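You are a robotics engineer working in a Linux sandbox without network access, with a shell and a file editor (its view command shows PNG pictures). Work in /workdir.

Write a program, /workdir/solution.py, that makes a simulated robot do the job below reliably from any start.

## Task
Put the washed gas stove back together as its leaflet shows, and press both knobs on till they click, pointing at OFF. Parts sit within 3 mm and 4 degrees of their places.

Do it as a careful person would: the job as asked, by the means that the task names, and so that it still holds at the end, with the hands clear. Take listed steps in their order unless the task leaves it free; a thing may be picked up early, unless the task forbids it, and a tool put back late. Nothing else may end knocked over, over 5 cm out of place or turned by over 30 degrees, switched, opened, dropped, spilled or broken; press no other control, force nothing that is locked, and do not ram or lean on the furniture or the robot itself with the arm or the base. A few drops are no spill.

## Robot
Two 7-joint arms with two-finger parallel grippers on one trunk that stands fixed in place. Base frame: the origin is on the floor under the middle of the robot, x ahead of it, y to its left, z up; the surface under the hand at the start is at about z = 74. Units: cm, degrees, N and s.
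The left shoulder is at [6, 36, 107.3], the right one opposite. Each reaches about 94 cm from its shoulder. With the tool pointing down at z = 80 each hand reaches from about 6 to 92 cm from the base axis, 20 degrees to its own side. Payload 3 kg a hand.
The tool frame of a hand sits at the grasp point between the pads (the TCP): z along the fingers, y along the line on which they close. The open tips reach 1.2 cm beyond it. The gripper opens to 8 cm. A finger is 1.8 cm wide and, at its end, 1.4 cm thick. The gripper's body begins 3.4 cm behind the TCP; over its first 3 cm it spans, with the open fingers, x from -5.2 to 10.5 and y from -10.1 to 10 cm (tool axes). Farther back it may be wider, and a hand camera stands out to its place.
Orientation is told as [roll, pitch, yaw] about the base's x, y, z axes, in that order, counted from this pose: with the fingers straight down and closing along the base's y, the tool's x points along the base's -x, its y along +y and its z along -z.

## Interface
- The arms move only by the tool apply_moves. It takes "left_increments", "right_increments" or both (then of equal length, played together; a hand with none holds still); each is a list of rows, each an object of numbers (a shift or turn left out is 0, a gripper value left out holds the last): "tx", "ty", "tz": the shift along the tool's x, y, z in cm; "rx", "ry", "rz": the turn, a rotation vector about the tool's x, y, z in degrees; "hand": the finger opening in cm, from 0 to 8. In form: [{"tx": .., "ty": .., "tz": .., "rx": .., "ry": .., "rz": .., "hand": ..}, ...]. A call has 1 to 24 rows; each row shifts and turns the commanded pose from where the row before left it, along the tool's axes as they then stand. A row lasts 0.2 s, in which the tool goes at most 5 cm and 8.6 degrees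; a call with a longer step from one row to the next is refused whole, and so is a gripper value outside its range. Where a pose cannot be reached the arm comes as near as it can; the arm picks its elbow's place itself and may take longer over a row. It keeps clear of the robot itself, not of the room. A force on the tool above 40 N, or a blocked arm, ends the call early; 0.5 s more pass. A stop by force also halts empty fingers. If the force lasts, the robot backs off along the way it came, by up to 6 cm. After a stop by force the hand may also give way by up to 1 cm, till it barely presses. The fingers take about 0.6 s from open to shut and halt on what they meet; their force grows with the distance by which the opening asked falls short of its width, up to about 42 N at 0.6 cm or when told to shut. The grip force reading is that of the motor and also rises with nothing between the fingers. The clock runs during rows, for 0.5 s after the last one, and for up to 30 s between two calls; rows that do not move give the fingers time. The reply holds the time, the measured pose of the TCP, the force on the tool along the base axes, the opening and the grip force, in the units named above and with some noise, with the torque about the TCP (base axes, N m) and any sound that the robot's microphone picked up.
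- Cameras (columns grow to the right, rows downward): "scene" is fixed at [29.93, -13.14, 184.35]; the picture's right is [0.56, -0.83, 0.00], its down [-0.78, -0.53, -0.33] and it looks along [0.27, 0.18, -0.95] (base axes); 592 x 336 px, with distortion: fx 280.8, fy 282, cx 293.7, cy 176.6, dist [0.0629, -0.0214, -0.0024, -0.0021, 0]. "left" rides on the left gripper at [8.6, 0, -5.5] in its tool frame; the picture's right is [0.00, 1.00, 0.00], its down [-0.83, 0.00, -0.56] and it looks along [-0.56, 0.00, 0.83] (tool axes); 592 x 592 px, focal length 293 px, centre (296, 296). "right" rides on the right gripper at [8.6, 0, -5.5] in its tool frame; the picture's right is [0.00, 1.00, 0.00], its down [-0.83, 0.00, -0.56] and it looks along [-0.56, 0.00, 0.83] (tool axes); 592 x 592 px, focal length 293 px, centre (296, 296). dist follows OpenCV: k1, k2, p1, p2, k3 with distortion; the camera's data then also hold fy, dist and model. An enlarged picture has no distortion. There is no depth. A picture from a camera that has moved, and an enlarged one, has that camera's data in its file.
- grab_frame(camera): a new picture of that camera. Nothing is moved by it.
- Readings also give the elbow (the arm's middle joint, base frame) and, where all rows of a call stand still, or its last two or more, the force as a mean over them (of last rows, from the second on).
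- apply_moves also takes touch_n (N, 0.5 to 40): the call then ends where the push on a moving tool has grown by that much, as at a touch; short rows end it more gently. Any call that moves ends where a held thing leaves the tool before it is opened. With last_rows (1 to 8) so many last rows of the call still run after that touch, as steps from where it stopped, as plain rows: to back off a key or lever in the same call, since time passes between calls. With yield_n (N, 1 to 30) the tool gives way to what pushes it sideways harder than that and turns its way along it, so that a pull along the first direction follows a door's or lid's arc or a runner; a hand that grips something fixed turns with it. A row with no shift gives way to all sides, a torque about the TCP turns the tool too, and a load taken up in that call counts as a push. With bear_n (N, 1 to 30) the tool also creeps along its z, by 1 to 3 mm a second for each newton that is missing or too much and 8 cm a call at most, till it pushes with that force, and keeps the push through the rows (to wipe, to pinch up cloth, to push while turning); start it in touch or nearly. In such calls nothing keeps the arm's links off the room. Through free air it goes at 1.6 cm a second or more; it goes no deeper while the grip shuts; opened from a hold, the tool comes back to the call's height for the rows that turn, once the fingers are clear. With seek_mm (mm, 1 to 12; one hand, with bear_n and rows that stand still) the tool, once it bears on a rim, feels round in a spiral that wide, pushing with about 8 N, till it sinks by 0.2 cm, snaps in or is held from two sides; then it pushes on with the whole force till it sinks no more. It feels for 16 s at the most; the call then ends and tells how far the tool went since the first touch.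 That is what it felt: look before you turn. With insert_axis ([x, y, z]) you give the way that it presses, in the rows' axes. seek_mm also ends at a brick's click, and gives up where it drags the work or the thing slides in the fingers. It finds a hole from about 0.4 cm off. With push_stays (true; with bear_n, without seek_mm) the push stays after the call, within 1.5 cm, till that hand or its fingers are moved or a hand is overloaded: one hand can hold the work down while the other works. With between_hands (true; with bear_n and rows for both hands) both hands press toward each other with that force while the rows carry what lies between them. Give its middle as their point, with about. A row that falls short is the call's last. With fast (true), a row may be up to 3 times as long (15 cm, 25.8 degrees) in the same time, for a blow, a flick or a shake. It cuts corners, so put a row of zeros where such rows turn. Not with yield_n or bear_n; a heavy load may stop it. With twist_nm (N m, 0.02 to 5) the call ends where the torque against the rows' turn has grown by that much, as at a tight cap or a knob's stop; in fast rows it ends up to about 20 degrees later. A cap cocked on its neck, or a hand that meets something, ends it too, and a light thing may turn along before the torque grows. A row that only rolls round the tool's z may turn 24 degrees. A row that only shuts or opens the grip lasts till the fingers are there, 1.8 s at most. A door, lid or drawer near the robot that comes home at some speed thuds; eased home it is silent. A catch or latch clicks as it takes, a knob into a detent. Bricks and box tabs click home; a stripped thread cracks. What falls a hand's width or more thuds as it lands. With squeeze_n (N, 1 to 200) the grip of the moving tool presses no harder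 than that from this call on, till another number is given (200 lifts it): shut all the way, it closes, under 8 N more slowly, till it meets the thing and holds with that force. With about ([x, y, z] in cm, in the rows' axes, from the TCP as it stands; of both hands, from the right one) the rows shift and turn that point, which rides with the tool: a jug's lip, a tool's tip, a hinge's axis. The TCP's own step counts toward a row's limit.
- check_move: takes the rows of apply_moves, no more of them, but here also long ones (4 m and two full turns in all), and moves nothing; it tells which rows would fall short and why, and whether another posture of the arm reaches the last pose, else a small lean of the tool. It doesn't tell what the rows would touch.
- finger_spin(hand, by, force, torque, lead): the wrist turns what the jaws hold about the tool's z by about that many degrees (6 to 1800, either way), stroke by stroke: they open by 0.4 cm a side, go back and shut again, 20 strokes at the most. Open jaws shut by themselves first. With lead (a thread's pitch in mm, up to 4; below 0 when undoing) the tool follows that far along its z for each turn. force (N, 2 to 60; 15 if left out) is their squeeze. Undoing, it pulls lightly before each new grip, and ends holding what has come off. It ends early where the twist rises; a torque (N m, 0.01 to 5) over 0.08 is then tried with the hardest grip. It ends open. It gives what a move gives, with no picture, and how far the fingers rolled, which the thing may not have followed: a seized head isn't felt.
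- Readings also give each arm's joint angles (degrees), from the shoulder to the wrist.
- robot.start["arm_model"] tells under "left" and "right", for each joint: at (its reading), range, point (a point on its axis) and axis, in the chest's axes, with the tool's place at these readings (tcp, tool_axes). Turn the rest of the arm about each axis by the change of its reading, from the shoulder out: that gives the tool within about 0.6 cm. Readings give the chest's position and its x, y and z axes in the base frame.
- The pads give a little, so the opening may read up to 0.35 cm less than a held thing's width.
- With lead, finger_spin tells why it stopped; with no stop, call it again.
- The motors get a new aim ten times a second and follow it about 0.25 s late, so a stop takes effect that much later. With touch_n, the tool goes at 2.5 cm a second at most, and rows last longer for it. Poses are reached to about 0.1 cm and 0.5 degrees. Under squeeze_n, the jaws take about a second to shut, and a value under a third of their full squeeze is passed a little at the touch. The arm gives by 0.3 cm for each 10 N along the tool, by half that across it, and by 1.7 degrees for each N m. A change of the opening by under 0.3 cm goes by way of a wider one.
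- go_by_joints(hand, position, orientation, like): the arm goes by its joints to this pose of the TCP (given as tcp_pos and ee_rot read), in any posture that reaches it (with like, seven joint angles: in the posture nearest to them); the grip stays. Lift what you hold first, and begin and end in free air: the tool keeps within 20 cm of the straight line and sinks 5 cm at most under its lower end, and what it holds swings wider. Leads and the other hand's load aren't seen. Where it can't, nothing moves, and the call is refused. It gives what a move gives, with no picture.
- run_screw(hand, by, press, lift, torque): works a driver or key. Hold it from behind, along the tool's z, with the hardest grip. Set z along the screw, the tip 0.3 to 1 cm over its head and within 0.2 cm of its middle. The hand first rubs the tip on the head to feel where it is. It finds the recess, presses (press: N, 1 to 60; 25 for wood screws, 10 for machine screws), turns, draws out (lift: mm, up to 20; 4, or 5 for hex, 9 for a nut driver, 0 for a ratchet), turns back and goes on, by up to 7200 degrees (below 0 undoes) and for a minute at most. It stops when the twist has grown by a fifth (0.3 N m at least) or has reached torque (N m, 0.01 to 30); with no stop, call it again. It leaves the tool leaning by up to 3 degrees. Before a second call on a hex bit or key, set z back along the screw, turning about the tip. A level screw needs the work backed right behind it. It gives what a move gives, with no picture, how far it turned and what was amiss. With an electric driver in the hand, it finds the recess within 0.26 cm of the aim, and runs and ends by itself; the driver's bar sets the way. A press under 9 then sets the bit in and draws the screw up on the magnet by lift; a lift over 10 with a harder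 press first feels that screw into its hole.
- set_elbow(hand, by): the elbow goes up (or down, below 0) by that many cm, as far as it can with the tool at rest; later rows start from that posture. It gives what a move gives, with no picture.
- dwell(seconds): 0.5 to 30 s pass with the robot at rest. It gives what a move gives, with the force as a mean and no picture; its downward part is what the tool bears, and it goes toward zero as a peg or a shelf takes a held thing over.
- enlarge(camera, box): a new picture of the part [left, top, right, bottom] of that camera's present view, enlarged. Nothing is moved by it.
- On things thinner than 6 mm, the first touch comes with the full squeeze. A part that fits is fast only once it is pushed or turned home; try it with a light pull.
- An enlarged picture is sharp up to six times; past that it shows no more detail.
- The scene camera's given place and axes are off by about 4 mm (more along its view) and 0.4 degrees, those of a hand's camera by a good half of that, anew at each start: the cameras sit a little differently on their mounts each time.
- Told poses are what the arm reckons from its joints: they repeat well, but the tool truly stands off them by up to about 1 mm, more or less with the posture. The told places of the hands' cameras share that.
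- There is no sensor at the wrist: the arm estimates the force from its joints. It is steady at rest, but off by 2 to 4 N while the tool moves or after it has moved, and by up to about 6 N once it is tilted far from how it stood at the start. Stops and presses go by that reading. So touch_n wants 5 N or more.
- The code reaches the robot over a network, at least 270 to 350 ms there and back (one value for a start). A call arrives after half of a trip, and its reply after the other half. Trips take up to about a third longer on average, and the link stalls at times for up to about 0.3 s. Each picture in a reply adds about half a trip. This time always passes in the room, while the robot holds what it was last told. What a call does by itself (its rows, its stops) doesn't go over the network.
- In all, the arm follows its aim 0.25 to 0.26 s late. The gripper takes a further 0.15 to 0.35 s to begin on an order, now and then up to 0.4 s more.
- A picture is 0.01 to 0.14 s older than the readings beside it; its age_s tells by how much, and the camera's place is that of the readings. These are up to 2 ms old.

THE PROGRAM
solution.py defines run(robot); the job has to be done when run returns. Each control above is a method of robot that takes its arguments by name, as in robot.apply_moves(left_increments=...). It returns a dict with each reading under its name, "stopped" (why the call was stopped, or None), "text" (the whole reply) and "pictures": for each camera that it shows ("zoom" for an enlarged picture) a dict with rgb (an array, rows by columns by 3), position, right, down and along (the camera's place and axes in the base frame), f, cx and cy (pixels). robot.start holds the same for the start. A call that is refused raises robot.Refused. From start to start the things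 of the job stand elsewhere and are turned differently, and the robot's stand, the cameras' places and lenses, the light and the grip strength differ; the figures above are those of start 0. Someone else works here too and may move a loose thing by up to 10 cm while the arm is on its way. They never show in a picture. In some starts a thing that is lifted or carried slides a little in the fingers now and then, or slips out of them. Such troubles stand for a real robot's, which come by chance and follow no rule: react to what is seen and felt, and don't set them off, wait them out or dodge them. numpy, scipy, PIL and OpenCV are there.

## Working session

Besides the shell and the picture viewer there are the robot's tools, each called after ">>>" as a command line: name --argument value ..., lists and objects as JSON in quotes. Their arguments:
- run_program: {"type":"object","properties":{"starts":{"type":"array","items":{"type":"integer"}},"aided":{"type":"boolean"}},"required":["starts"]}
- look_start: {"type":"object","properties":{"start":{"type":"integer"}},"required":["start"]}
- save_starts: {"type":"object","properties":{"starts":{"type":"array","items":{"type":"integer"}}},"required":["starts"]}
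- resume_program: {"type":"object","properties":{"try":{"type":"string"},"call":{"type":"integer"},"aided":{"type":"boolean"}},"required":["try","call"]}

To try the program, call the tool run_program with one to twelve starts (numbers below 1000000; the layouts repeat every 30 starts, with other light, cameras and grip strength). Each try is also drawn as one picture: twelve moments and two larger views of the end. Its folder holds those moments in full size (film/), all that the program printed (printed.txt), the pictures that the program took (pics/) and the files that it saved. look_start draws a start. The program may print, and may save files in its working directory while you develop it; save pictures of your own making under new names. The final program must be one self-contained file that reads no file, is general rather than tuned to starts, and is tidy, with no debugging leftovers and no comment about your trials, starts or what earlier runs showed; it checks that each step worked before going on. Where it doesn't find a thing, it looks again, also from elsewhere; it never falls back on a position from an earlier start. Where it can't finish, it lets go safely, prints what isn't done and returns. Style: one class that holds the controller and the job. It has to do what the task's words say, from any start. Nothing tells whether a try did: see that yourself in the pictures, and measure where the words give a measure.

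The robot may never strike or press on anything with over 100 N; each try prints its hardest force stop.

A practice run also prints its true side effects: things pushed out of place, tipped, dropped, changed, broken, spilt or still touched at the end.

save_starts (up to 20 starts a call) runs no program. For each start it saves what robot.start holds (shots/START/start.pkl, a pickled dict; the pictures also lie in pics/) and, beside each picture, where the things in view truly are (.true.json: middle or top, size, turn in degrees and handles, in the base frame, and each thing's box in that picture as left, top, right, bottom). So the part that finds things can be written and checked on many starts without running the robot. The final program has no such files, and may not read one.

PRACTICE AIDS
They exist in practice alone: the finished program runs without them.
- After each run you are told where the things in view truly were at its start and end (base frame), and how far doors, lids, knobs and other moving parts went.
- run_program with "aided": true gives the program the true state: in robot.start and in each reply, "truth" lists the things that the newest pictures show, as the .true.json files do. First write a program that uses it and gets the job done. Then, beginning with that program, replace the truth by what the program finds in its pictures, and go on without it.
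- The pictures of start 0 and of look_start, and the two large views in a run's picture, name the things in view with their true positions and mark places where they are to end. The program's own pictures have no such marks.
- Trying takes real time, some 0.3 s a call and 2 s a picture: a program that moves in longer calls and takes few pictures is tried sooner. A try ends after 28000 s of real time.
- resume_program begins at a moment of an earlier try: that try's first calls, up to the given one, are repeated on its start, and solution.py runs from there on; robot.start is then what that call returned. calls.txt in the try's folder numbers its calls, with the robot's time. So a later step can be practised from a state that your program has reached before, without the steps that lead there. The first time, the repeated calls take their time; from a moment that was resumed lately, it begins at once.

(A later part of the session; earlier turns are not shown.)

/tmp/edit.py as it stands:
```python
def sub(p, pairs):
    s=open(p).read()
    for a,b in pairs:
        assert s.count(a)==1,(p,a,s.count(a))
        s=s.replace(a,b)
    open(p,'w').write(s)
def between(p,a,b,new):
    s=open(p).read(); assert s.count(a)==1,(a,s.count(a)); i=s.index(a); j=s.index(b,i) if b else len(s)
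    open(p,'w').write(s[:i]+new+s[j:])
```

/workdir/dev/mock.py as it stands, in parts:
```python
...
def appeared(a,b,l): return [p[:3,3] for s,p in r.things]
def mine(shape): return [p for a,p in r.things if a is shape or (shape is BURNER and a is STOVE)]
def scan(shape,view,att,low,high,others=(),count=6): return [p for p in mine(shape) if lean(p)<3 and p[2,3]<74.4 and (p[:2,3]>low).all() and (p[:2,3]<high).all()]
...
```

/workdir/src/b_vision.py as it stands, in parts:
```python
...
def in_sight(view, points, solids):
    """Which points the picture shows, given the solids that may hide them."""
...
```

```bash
    def plan(self, part, pose, target, failed):
        """The hand and the grasp (in the part's frame) that suit the pick, and the target if
        there is one. Tool poses in which a pick has failed count against their like."""
        options = []
        for hand, (tilt, grasp) in itertools.product(
                SIDE, grasps(part, target.tilt if target else 64)):
            tool = pose @ grasp
            cost = self.strain(hand, tool) + 0.02 * abs(tilt)
            cost += (tilt ** 2 + lean(tool @ DOWN) ** 2) / 1150
            cost += sum(who == hand and norm(rotation_of(inv(old) @ tool)) < 25
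                        for who, old in failed)
            if target and target.snaps:             # the camera reads the pointer best lengthwise
                cost += 0.5 * grasp[0, 1] ** 2
            options.append((cost, hand, grasp))
        least, best = np.inf, (None, None)
        for cost, hand, grasp in sorted(options, key=lambda item: item[0]):
            if cost >= least:
                break
            poses = np.array([backed(pose @ grasp, distance) for distance in (0, 2, 5)])
            firm, loose = self.crowding(hand, poses, part.width + part.play[0])
            cost += 4 * firm.max() + 2 * loose.max() if firm.max() < 0.6 else np.inf
            if target and cost < least:
                cost += self.placing_cost(hand, part, target, grasp)
            if cost < least:
                least, best = cost, (hand, grasp)
        return best

    def plan_pass(self, giver, part, held, target):
        """The pose in which to hold a part out to the other hand, and that hand's grasp."""
        taker, side = OTHER[giver], SIDE[giver]
        shown = frame((48, 0, TABLE + 26), (90 * side, 0, 0)) @ spin(np.arange(0, 360, 15))
        giving = cKDTree(moved(inv(held), hand_points(self.width(giver) + 0.7)[0]))
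        options = []
        for _, grasp in grasps(part, 0):
            gap = giving.query(moved(grasp, hand_points(part.width + part.play[0])[0]))[0].min()
            costs = 3 * max(2 - gap, 0) + min(self.placing_cost(taker, part, target, grasp), 3)
            for hand, tools in ((giver, shown @ inv(held)), (taker, shown @ grasp)):
                costs = costs + self.strain(hand, tools) + 0.3 * (1 - tools[:, 2, 0])
            options.append((costs.min(), shown[costs.argmin()], grasp))
        return min(options, key=lambda item: item[0])[1:]

    # ------------------------------------------------------------ picking and placing

    def holds(self, hand, part):
        return self.width(hand) > 0.45 * part.width and self.state[f"{hand}_finger_force"] > 5

    def take(self, hand, part, pose, grasp, up=(0, 0, 1)):
        """From just off the grasp: looks again, goes in and grips. Returns the part's pose in the
        tool frame, or None if the hand has drawn back without it."""
        spread = (0.2, 0.2, 0.03, 0, 0, 1 if part.period else 0)
        if lean(pose) > 8:
            spread = (0.15, 0.15, 0.15, 1, 1, 1)
        pose, agreed = fit([(part, pose)], [self.look(hand)], spread, self.assembly(hand))
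        if agreed < FAINT:
            return None
        self.move(hand, backed(pose @ grasp, 2, up))
        self.move(hand, pose @ grasp, step=0.4, touch_n=8)
        if self.is_at(hand, pose @ grasp, 0.3):
            self.grip(hand, 0)
            if abs(self.width(hand) - part.width) < min(0.7, 0.6 * part.width):
                return inv(self.tool(hand)) @ pose
            self.grip(hand, part.width + part.play[0])
        self.move(hand, backed(self.tool(hand), HOVER, up), step=2.5)
        return None

    def pick(self, hand, part, pose, grasp):
        """Takes the part up. Returns its pose in the tool frame, or None if it isn't held."""
        self.use(hand)
        if not self.travel(hand, backed(pose @ grasp, HOVER), part.width + part.play[0]):
            return None
        held = self.take(hand, part, pose, grasp)
        if held is not None:
            self.rise(hand, HOVER)
        return held if self.holds(hand, part) else None

    def in_hand(self, hand, part, held):
        """The part's pose in the tool frame, as the camera shows it now."""
        tool, view, solids = self.tool(hand), self.look(hand), self.assembly(hand)
        found = []
        for doubt in (1, 3):
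            spread = doubt * np.array([0.25, 0.08, 0.25, 2, 4, 4])
            found.append(fit([(part, tool @ held)], [view], spread, solids, tool))
            if found[-1][1] > SURE:
                break
        pose, agreed = best_of(found)
        if agreed < FAINT:
            return held
        if part is KNOB:
            views = [self.look(hand, (pose @ (0, 0, 1.5, 1))[:3], 3.0)]
            pose, _ = fit([(part, pose)], views, (0.05, 0.05, 0.05, 1, 1, 2), solids)
            pose = pointed(pose, views)
        seen = inv(tool) @ pose
        return seen if part.period else seen @ spin(-heading(inv(held) @ seen))

    def turn_over(self, giver, part, held, target):
        """Passes a part that is held by its underside to the other hand.
        Returns how that hand holds it, or None if the part is not passed."""
        taker, underside = OTHER[giver], from_below(part)
        origin, taken = self.tool(giver), None
        shown, grasp = self.plan_pass(giver, part, held, target)
        up = shown[:3, 2]
        if self.travel(giver, shown @ inv(held), load=(part, held)):
            pose = self.tool(giver) @ self.in_hand(giver, underside, held)
            if (self.travel(taker, backed(pose @ grasp, 14, up), part.width + part.play[0])
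                    and self.move(taker, backed(pose @ grasp, HOVER, up), step=2.5)):
                taken = self.take(taker, part, pose, grasp, up)
            if taken is not None:
                self.grip(giver, self.width(giver) + underside.play[1])
                self.move(giver, backed(self.tool(giver), 14, -up), step=2)
                self.park(giver)
                return self.in_hand(taker, part, taken)
            self.move(taker, backed(self.tool(taker), 10, up))
            self.park(taker)
        if self.holds(giver, underside):
            self.travel(giver, origin, load=(part, held))
            self.put_down(giver)
        return None

    def line_up(self, hand, part, target, held):
        """Carries the part to just above the target. Returns its hold, and a placing or None."""
        placing = None
        for _ in range(4):
            placings = self.placings(hand, part, target, held)
            if not placings:
                return held, None
            if placing is None:
                placing = placings[0]
                hover = raised(placing[1], HOVER) @ inv(held)
                arrived = self.travel(hand, hover, load=(part, held))
            else:
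                placing = min(placings, key=lambda other: norm(other[1] - placing[1]))
                arrived = self.move(hand, raised(placing[1], HOVER) @ inv(held), step=1)
            if not arrived or not self.holds(hand, part):
                return held, None
            before, held = held, self.in_hand(hand, part, held)
            change = inv(before) @ held
            if norm(change[:3, 3]) < 0.2 and norm(rotation_of(change)) < 2:
                break
        return held, placing

    def lower(self, hand, part, target, held, placing, feel):
        """Lowers the part, feeling for the way if asked to. Tells whether it got there."""
        _, seat, lift = placing
        goal, clicks = raised(seat, lift) @ inv(held), self.clicks
        near = 0.6 if target.snaps else max(0.25, target.slide + 0.1 - lift)

        def left_to_go():
            return self.tool(hand)[2, 3] - goal[2, 3]

        self.move(hand, raised(goal, HOVER - lift - 0.3), step=1)
        if not self.holds(hand, part):
            return False
        self.move(hand, raised(goal, 0.1 if lift else -0.2), step=0.3, touch_n=6)
        if feel and self.holds(hand, part) and left_to_go() > near:
            self.play(hand, [{"tz": 0.0}] * 4, bear_n=8, seek_mm=4,
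                      insert_axis=(-self.tool(hand)[2, :3]).tolist())
        if not target.snaps:
            return left_to_go() < near
        if self.clicks == clicks and left_to_go() < 1 and self.holds(hand, part):
            self.move(hand, raised(self.tool(hand), -left_to_go() - 0.5), step=0.2, touch_n=22)
        return self.clicks > clicks

    def let_go(self, hand, play):
        self.grip(hand, self.width(hand) + play)
        self.move(hand, backed(self.tool(hand), HOVER), step=2.5)

    def put_down(self, hand):
        """Sets whatever the hand holds on what is under it."""
        self.move(hand, raised(self.tool(hand), TABLE - self.tool(hand)[2, 3]), step=0.5, touch_n=7)
        self.let_go(hand, 0.8)

    def put(self, hand, part, target, held):
        """Sets the part in the hand down at the target, or on the table if that fails.
        Returns where it left the hand."""
        for count, target in enumerate([target] * 3 + [self.table_target(part)] * 2):
            held, placing = self.line_up(hand, part, target, held)
            feel = count in (1, 2) or target.snaps
            down = placing and self.lower(hand, part, target, held, placing, feel)
            where = (self.tool(hand) @ held)[:3, 3]
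            if down or not self.holds(hand, part):
                self.let_go(hand, part.play[1])
                return where
            self.rise(hand, 2)
        self.put_down(hand)
        return where

    # ------------------------------------------------------------ the steps

    def bring(self, part, pose, place, failed):
        """Takes the part to its place, or else lays it on the table so that the next hold can.
        Returns the hand that had it last, and the points where the part may be now."""
        seat, origin = self.seat_target(part, place), pose[:3, 3]
        for side, target in ((part, seat), (part, self.table_target(part)),
                             (from_below(part), None)):
            hand, grasp = self.plan(side, pose, target, failed)
            if hand:
                break
        else:
            raise RuntimeError(f"the {part.name} lies where no hand can take it")
        held = self.pick(hand, side, pose, grasp)
        if held is None:
            failed.append((hand, pose @ grasp))
            return hand, [origin]
        if target is None:
            held = self.turn_over(hand, part, held, seat)
            if held is None:
                return hand, [origin]
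            hand, target = OTHER[hand], seat
        return hand, [self.put(hand, part, target, held), origin]

    def check(self, hand, part, place):
        """The part's pose in the stove's frame if it is seen in its place, else None."""
        seat = self.stove[hand] @ place
        views = self.close_views(hand, part, seat)
        spread = (0.15, 0.15, 0.15, 1.5, 1.5, 3 if part.period else 0)
        pose, agreed = fit([(part, seat)], views, spread, self.assembly(hand))
        off = inv(seat) @ (pointed(pose, views) if part is KNOB else pose)
        turn = abs(wrap(heading(off), part.period)) if part.period else 0
        shift = max(norm(off[:2, 3]), abs(off[2, 3]))
        if agreed > LIKELY and shift < 0.27 and lean(off) < 3 and turn < 3:
            return place @ off
        return None

    def fit_part(self, part, place):
        """Does one step of the leaflet, till the part is seen in its place."""
        traces, failed = [], []
        for _ in range(12):
            pose = self.find(part, traces)
            if pose is None:
                raise RuntimeError(f"the {part.name} is not found")
            if not traces:
                self.vacated.append(pose[:3, 3])
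            self.forget((part, pose))
            hand, traces = self.bring(part, pose, place, failed)
            if norm((traces[0] - (self.stove[hand] @ place)[:3, 3])[:2]) < 2:
                found = self.check(hand, part, place)
                if found is not None:
                    self.placed.append((part, found))
                    return
        raise RuntimeError(f"the {part.name} does not go into its place")

    def run(self):
        try:
            self.first_overview = self.overview()
            self.find_stove()
            self.calibrate("right")
            self.calibrate("left")
            for part, place in STEPS:
                self.fit_part(part, place)
        except (self.robot.Refused, RuntimeError) as trouble:
            print("Giving up:", trouble)
        for hand in SIDE:
            if self.state[f"{hand}_finger_force"] > 20 and 0.15 < self.width(hand) < 7:
                self.put_down(hand)
            self.park(hand)
        left_over = [part.name for part, _ in STEPS[len(self.placed):]]
        if left_over:
            print("Not done:", ", ".join(left_over))
        else:
            print("The stove is together, and both knobs are on at OFF.")


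def run(robot):
    StoveJob(robot).run()
EOF
python3 - <<'EOF'
exec(open('/tmp/edit.py').read())
sub('/workdir/src/b_vision.py',[
('''def scan(shape, view, attitude, low, high, others=(), count=6):
    """The likeliest poses of a solid that lies as `attitude` anywhere in a level rectangle."""''','''def scan(shape, view, level, low, high, others=(), count=8):
    """The likeliest poses of a solid that stands upright anywhere in a level rectangle."""'''),
("middle = frame((*(corner + tile / 2), 0)) @ attitude","middle = frame((*(corner + tile / 2), level))"),
("    return sorted(found, key=lambda item: -item[0])[:count]","    return [pose for _, pose in sorted(found, key=lambda item: -item[0])[:count]]"),
("""    points = moved(pose, circle(*part.face)[:, :3])
    points = points[in_sight(view, points, [(part, pose), *others])]
    if len(points) < 5:
        return True
""","""    for points in (moved(pose, circle(*part.face)[:, :3]), moved(pose, part.skin)):
        points = points[in_sight(view, points, [(part, pose), *others])]
        if len(points) >= 5:
            break
    else:
        return True
""") ][:3])
sub('/workdir/dev/mock.py',[
("return [(1,p) for p in mine(shape) if","return [p for p in mine(shape) if"),
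("def pointed(p,v): return p\n","def pointed(p,v): return p\ndef ported(p,v,o): return p\ndef appeared(a,b,l): return [p[:3,3] for s,p in r.things]\n"),
("a[0].poses","a[0].poses if a[0] else []"),
("def best_turn(s,p,v,per)","def best_turn(s,p,v,per,blur=2)"),
("                        if s.held[h]:\n                            th=s.held[h][0]; s.held[h]=None\n","                        if s.held[h]:\n                            th=s.held[h][0]; s.held[h]=None\n                            if s.held[OTHER[h]]: print('   passed',th[0].name,F(s.T[h]@DOWN),F(s.T[OTHER[h]]@DOWN),s.T[h][:3,0].round(1),s.T[OTHER[h]][:3,0].round(1))\n"),
("s.w[h]=c[0].width","s.w[h]=c[0].width if s.held[h][1][2,2]<0 else c[0].under[2]"),
("r[h+'_ft_force']","r[h+'_ft_force']"),
("tip=rng.choice([0,0,0,15,90,180] if th[0].radius<3 else [0,0,0,15,180])","tip=rng.choice([0,15,90,180] if th[0].radius<3 else [0,15,180,180])"),
])
EOF
export OMP_NUM_THREADS=1; (time python3 dev/mock.py 0 1 0.3) > /tmp/a.txt 2>&1 & time python3 dev/mock.py 6 2 0.3; wait; cat /tmp/a.txt
```

```text
plan drip ring (58.10 33.10 74.00 h0.0 l0.0) 24 left (3.38 3.38 1.95 h-45.0 l0.0)
plan burner base (74.50 37.20 74.00 h71.0 l0.0) 24 left (-3.59 2.08 2.30 h-120.0 l0.0)
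     DROP burner base (63.68 2.86 85.40 h0.0 l180.0)
plan burner base (63.68 2.86 85.40 h0.0 l180.0) 24 None None
plan burner base (63.68 2.86 85.40 h0.0 l180.0) 48 None None
plan burner base (63.68 2.86 85.40 h0.0 l180.0) 0 right (0.74 -2.76 -0.10 h0.0 l180.0)
plan drip ring (53.70 36.30 74.00 h1.0 l0.0) 24 left (3.38 3.38 1.95 h-45.0 l0.0)
plan burner base (76.20 35.00 74.00 h-169.0 l0.0) 24 left (-3.59 -2.07 2.30 h120.0 l0.0)
     DROP burner base (76.60 34.07 76.20 h0.0 l180.0)
plan burner base (76.60 34.07 76.20 h0.0 l180.0) 24 None None
plan burner base (76.60 34.07 76.20 h0.0 l180.0) 48 None None
plan burner base (76.60 34.07 76.20 h0.0 l180.0) 0 left (-0.00 2.86 -0.10 h0.0 l180.0)
Traceback (most recent call last):
  File "/workdir/dev/mock.py", line 79, in <module>
    J(r).run(); print(r.n,r.t)
    ~~~~~~~~^^
  File "<string>", line 1395, in run
  File "<string>", line 1380, in fit_part
  File "<string>", line 1346, in bring
  File "<string>", line 1217, in pick
  File "<string>", line 1199, in take
  File "/workdir/dev/mock.py", line 72, in fit
    s,p=things[0]; q=min(mine(s),key=lambda q:norm(q[:3,3]-p[:3,3]))
                     ~~~^^^^^^^^^^^^^^^^^^^^^^^^^^^^^^^^^^^^^^^^^^^^
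ValueError: min() iterable argument is empty

real	0m2.932s
user	0m2.779s
sys	0m0.057sTraceback (most recent call last):
  File "/workdir/dev/mock.py", line 79, in <module>
    J(r).run(); print(r.n,r.t)
    ~~~~~~~~^^
  File "<string>", line 1395, in run
  File "<string>", line 1380, in fit_part
  File "<string>", line 1346, in bring
  File "<string>", line 1217, in pick
  File "<string>", line 1199, in take
  File "/workdir/dev/mock.py", line 72, in fit
    s,p=things[0]; q=min(mine(s),key=lambda q:norm(q[:3,3]-p[:3,3]))
                     ~~~^^^^^^^^^^^^^^^^^^^^^^^^^^^^^^^^^^^^^^^^^^^^
ValueError: min() iterable argument is empty

real	0m4.085s
user	0m6.724s
sys	0m0.138s
```

```bash
cd /workdir && python3 - <<'EOF'
exec(open('/tmp/edit.py').read())
sub('/workdir/src/b_vision.py',[("points[in_sight(view, points, [(part, pose), *others])]","points[in_sight(view, points, others)]")])
sub('/workdir/dev/mock.py',[("if a is shape or (shape","if a.name==shape.name or (shape")])
EOF
export OMP_NUM_THREADS=1; (time python3 dev/mock.py 0 1 0.3) > /tmp/a.txt 2>&1 & time python3 dev/mock.py 6 2 0.3; wait; cat /tmp/a.txt
```

```text
plan drip ring (58.10 33.10 74.00 h0.0 l0.0) 24 left (3.38 3.38 1.95 h-45.0 l0.0)
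plan burner base (74.50 37.20 74.00 h71.0 l0.0) 24 left (-3.59 2.08 2.30 h-120.0 l0.0)
     DROP burner base (63.68 2.86 85.40 h0.0 l180.0)
plan burner base (63.68 2.86 85.40 h0.0 l180.0) 24 None None
plan burner base (63.68 2.86 85.40 h0.0 l180.0) 48 None None
plan burner base (63.68 2.86 85.40 h0.0 l180.0) 0 right (0.74 -2.76 -0.10 h0.0 l180.0)
     DROP burner base (49.34 -0.69 81.50 h-152.0 l0.0)
plan burner base (49.34 -0.69 81.50 h-152.0 l0.0) 24 left (3.59 -2.08 2.30 h60.0 l0.0)
plan flame ring (93.80 41.70 74.00 h-73.0 l0.0) 24 left (-3.67 -0.98 2.19 h-75.0 l32.0)
plan ring cover (76.60 -15.50 74.00 h2.0 l0.0) 24 right (-3.58 0.00 1.40 h90.0 l0.0)
plan crown (85.30 -28.00 74.00 h-16.0 l0.0) 24 right (0.00 0.00 3.69 h30.0 l8.0)
plan crown cover (70.60 -26.70 74.00 h105.0 l0.0) 24 right (0.00 0.00 1.65 h-45.0 l0.0)
plan pan support (53.60 -24.10 74.00 h149.0 l0.0) 4 right (3.68 3.68 4.80 h-135.0 l0.0)
plan knob (33.80 31.70 74.00 h98.0 l0.0) 1 right (0.00 0.00 1.90 h0.0 l0.0)
     DROP knob (56.12 18.27 83.40 h30.1 l90.0)
plan knob (56.12 18.27 83.40 h30.1 l90.0) 1 left (0.00 0.00 2.09 h-165.0 l32.0)
plan knob (67.70 46.50 74.00 h-176.0 l0.0) 1 left (0.00 0.00 1.90 h180.0 l0.0)
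     DROP knob (63.64 46.67 76.32 h0.0 l180.0)
plan knob (63.64 46.67 76.32 h0.0 l180.0) 1 None None
plan knob (63.64 46.67 76.32 h0.0 l180.0) 216 None None
plan knob (63.64 46.67 76.32 h0.0 l180.0) 0 left (0.00 -0.00 0.02 h0.0 l180.0)
   passed knob (48.00 -0.02 100.00 h15.0 l90.0) (48.00 -1.90 100.00 h-105.0 l90.0) [-1.  -0.   0.3] [0.3 0.  1. ]
The stove is together, and both knobs are on at OFF.
229 495.9999999999804
plan drip ring (53.70 36.30 74.00 h1.0 l0.0) 24 left (3.38 3.38 1.95 h-45.0 l0.0)
plan burner base (76.20 35.00 74.00 h-169.0 l0.0) 24 left (-3.59 -2.07 2.30 h120.0 l0.0)
     DROP burner base (76.60 34.07 76.20 h0.0 l180.0)
plan burner base (76.60 34.07 76.20 h0.0 l180.0) 24 None None
plan burner base (76.60 34.07 76.20 h0.0 l180.0) 48 None None
plan burner base (76.60 34.07 76.20 h0.0 l180.0) 0 left (-0.00 2.86 -0.10 h0.0 l180.0)
     DROP burner base (58.72 15.72 84.10 h0.0 l180.0)
plan burner base (58.72 15.72 84.10 h0.0 l180.0) 24 None None
plan burner base (58.72 15.72 84.10 h0.0 l180.0) 48 None None
plan burner base (58.72 15.72 84.10 h0.0 l180.0) 0 left (0.74 -2.76 -0.10 h0.0 l180.0)
   passed burner base (50.76 0.10 100.74 h75.0 l90.0) (43.99 -2.30 98.93 h-75.0 l90.0) [-0.3  0.   1. ] [-0.3  0.   1. ]
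plan flame ring (81.30 48.10 74.00 h-173.0 l0.0) 24 left (2.69 2.69 2.00 h135.0 l0.0)
plan ring cover (76.90 -12.50 74.00 h-158.0 l0.0) 24 right (3.10 -1.79 1.40 h-120.0 l0.0)
plan crown (84.20 -26.10 74.00 h163.0 l0.0) 24 right (0.00 0.00 3.69 h-150.0 l8.0)
     DROP crown (64.04 9.18 85.02 h-108.6 l15.0)
plan crown (64.04 9.18 85.02 h-108.6 l15.0) 24 left (0.00 0.00 3.60 h45.0 l0.0)
plan crown cover (73.40 -23.40 74.00 h137.0 l0.0) 24 right (0.00 0.00 1.65 h-75.0 l0.0)
plan pan support (50.30 -22.90 74.00 h174.0 l0.0) 4 right (-3.68 3.68 4.80 h-45.0 l0.0)
     DROP pan support (64.95 11.39 84.34 h-42.3 l15.0)
plan pan support (64.95 11.39 84.34 h-42.3 l15.0) 4 left (3.68 -3.68 4.80 h-45.0 l0.0)
plan knob (37.20 46.80 74.00 h45.0 l0.0) 1 left (0.00 0.00 2.05 h-75.0 l16.0)
plan knob (68.90 49.10 74.00 h-9.0 l0.0) 1 left (0.00 0.00 1.90 h0.0 l0.0)
     DROP knob (53.58 1.86 85.05 h0.0 l180.0)
plan knob (53.58 1.86 85.05 h0.0 l180.0) 1 None None
plan knob (53.58 1.86 85.05 h0.0 l180.0) 216 None None
plan knob (53.58 1.86 85.05 h0.0 l180.0) 0 right (0.00 -0.00 0.02 h0.0 l180.0)
   passed knob (48.00 0.02 100.00 h-105.0 l90.0) (48.00 1.90 100.00 h15.0 l90.0) [0.3 0.  1. ] [-1.  -0.   0.3]
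The stove is together, and both knobs are on at OFF.
254 540.999999999986

real	0m17.177s
user	0m17.105s
sys	0m0.057s
real	0m11.849s
user	0m11.657s
sys	0m0.067s
```

```bash
cd /workdir && ls && cat build.sh && wc -l src/*.py && cat dev/tail.py
```

```text
build.sh
dev
pics
runs
shots
solution.py
src
src_v009
start0
#!/bin/bash
cd /workdir
if [ "$1" = dev ]; then cat src/a_geometry.py src/b_vision.py src/c_job.py dev/tail.py > solution.py; else cat src/a_geometry.py src/b_vision.py src/c_job.py > solution.py; fi
python3 -c "import ast;ast.parse(open('solution.py').read())" && wc -l solution.py
  334 src/a_geometry.py
  363 src/b_vision.py
  713 src/c_job.py
 1410 total


# ======== development only
import pickle as _pk, time as _time, sys as _sys, traceback as _tb
_NAMES = {'drip ring': 'drip ring', 'burner base': 'burner base', 'flame ring': 'brass flame ring', 'ring cover': 'burner ring cover', 'crown': 'brass crown', 'crown cover': 'crown cover', 'pan support': 'pan support', 'knob': 'stove knob', 'stove': 'gas stove'}
_J = SimpleNamespace(job=None, calls=0, views=0, log=open('log.txt', 'w'), truth=[], fits=[])
def _p(*a):
    print('[%d %.0fs]' % (_J.calls, _J.job.state['t']), *a, file=_J.log, flush=True)
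def _f(T):
    return '(%.2f %.2f %.2f h%.1f l%.1f)' % (*T[:3, 3], heading(T), lean(T))
def _t(name, T=None):
    c = [t for t in _J.truth if t['name'] == _NAMES.get(name)]
    if T is not None: c = sorted(c, key=lambda t: norm(np.array(t['centre']) - T[:3, 3]))[:1]
    return ' '.join('TRUE %s h%d l%d foot %.1f' % (t['centre'], wrap(t['yaw'] + 90), t['tilt'], t['foot_top_z'][0]) for t in c)
cv2.setNumThreads(1)
_fit = fit
def fit(things, views, spread, others=(), pivot=None):
    r = _fit(things, views, spread, others, pivot)
    who = _sys._getframe(1).f_code.co_name
    if who == '<genexpr>': who = 'inspect'
    if who not in ('spot', 'spot_fallen') or r[1] > 0.4:
        _p('   fit', len(_J.fits), who, things[0][0].name, [v.id for v in views], _f(things[0][1]), '->', _f(r[0]), 'q%.2f' % r[1], _t(things[0][0].name, r[0]))
        _J.fits.append(dict(who=who, things=[(s.name, p) for s, p in things], views=[v.id for v in views], cams=[v.camera for v in views], spread=spread, others=[(s.name, p) for s, p in others], pivot=pivot, result=r))
    return r
_mv = make_view
def make_view(picture, mount, tool, width):
    v = _mv(picture, mount, tool, width); v.id = _J.views; _J.views += 1; _J.last = v
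    _pk.dump(dict(picture={k: x for k, x in picture.items() if k != 'rgb'}, mount=mount, tool=tool, width=width, truth=_J.truth, call=_J.calls), open('v%03d.pkl' % v.id, 'wb'))
    return v
class Dev(StoveJob):
    def act(self, control, **k):
        before = self.state
        r = super().act(control, **k); _J.calls += 1
        if 'truth' in r: _J.truth = r['truth']
        if control == 'go_by_joints': _p('  JOINTS', k['hand'], before[k['hand'] + '_joint angles'], '->', r[k['hand'] + '_joint angles'], r[k['hand'] + '_tcp_pos'])
        if r.get('stopped') or r.get('heard') or 'short' in r['text']:
            h = 'left' if 'left_increments' in k else 'right'
            _p('  !', control, (r.get('stopped') or '')[:110], 'heard', r.get('heard'), [l[:160] for l in r['text'].split('\n') if 'short' in l], r.get(h + '_tcp_pos'), r.get(h + '_ft_force'), 'w', r.get(h + '_width'))
        return r
    def travel(self, hand, goal, width=None, load=None):
        r = super().travel(hand, goal, width, load)
        if not r: _p('  travel failed', hand, _f(goal @ DOWN), _f(self.tool(hand) @ DOWN), self.state[hand + '_joint angles'], self.strain(hand, goal))
        return r
    def in_hand(self, hand, part, held):
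        r = super().in_hand(hand, part, held)
        _p('   held', _f(self.tool(hand) @ r), _t(part.name, self.tool(hand) @ r), 'change', _f(inv(held) @ r))
        return r
def _wrap(name):
    def f(self, *a, **k):
        t0 = _time.process_time()
        r = getattr(StoveJob, name)(self, *a, **k)
        def s(x):
            if isinstance(x, np.ndarray) and x.shape == (4, 4): return _f(x if x[2, 2] > 0 else x @ DOWN)
            if isinstance(x, SimpleNamespace): return getattr(x, 'name', 'view')
            if isinstance(x, (tuple, list)): return '[' + ' '.join(s(y) for y in x) + ']'
            if isinstance(x, (float, np.ndarray)): return str(np.round(x, 2))
            return str(x)
        extra = ''
        if a and isinstance(a[0], str) and a[0] in SIDE and name in ('pick', 'lower', 'line_up', 'let_go'):
            extra = 'tool %s w %.2f J %s' % (_f(self.tool(a[0]) @ DOWN), self.width(a[0]), np.round(self.state[a[0] + '_joint angles']).astype(int).tolist())
        if name == 'calibrate': extra = '%s mount %s %s' % (_f(self.stove[a[0]]), self.mount[a[0]][:3, 3].round(2), rotation_of(self.mount[a[0]]).round(2))
        _p(name.upper(), *[s(x) for x in a[:2]], '=>', s(r), extra, 'cpu %.0f' % (_time.process_time() - t0))
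        return r
    setattr(Dev, name, f)
for _n in ('find_stove', 'calibrate', 'find', 'look_for', 'survey', 'plan', 'pick', 'line_up', 'lower', 'let_go', 'check', 'fit_part', 'put', 'turn_over', 'nudge'):
    if hasattr(StoveJob, _n): _wrap(_n)
def run(robot):
    _J.job = Dev(robot)
    try:
        _J.job.run()
    finally:
        import resource; _p('memory', resource.getrusage(0).ru_maxrss // 1000, 'cpu', _time.process_time())
        _pk.dump(_J.fits, open('fits.pkl', 'wb'))
        _pk.dump({k: getattr(_J.job, k) for k in ('mount', 'stove', 'clutter', 'shoulder')}, open('job.pkl', 'wb'))
```

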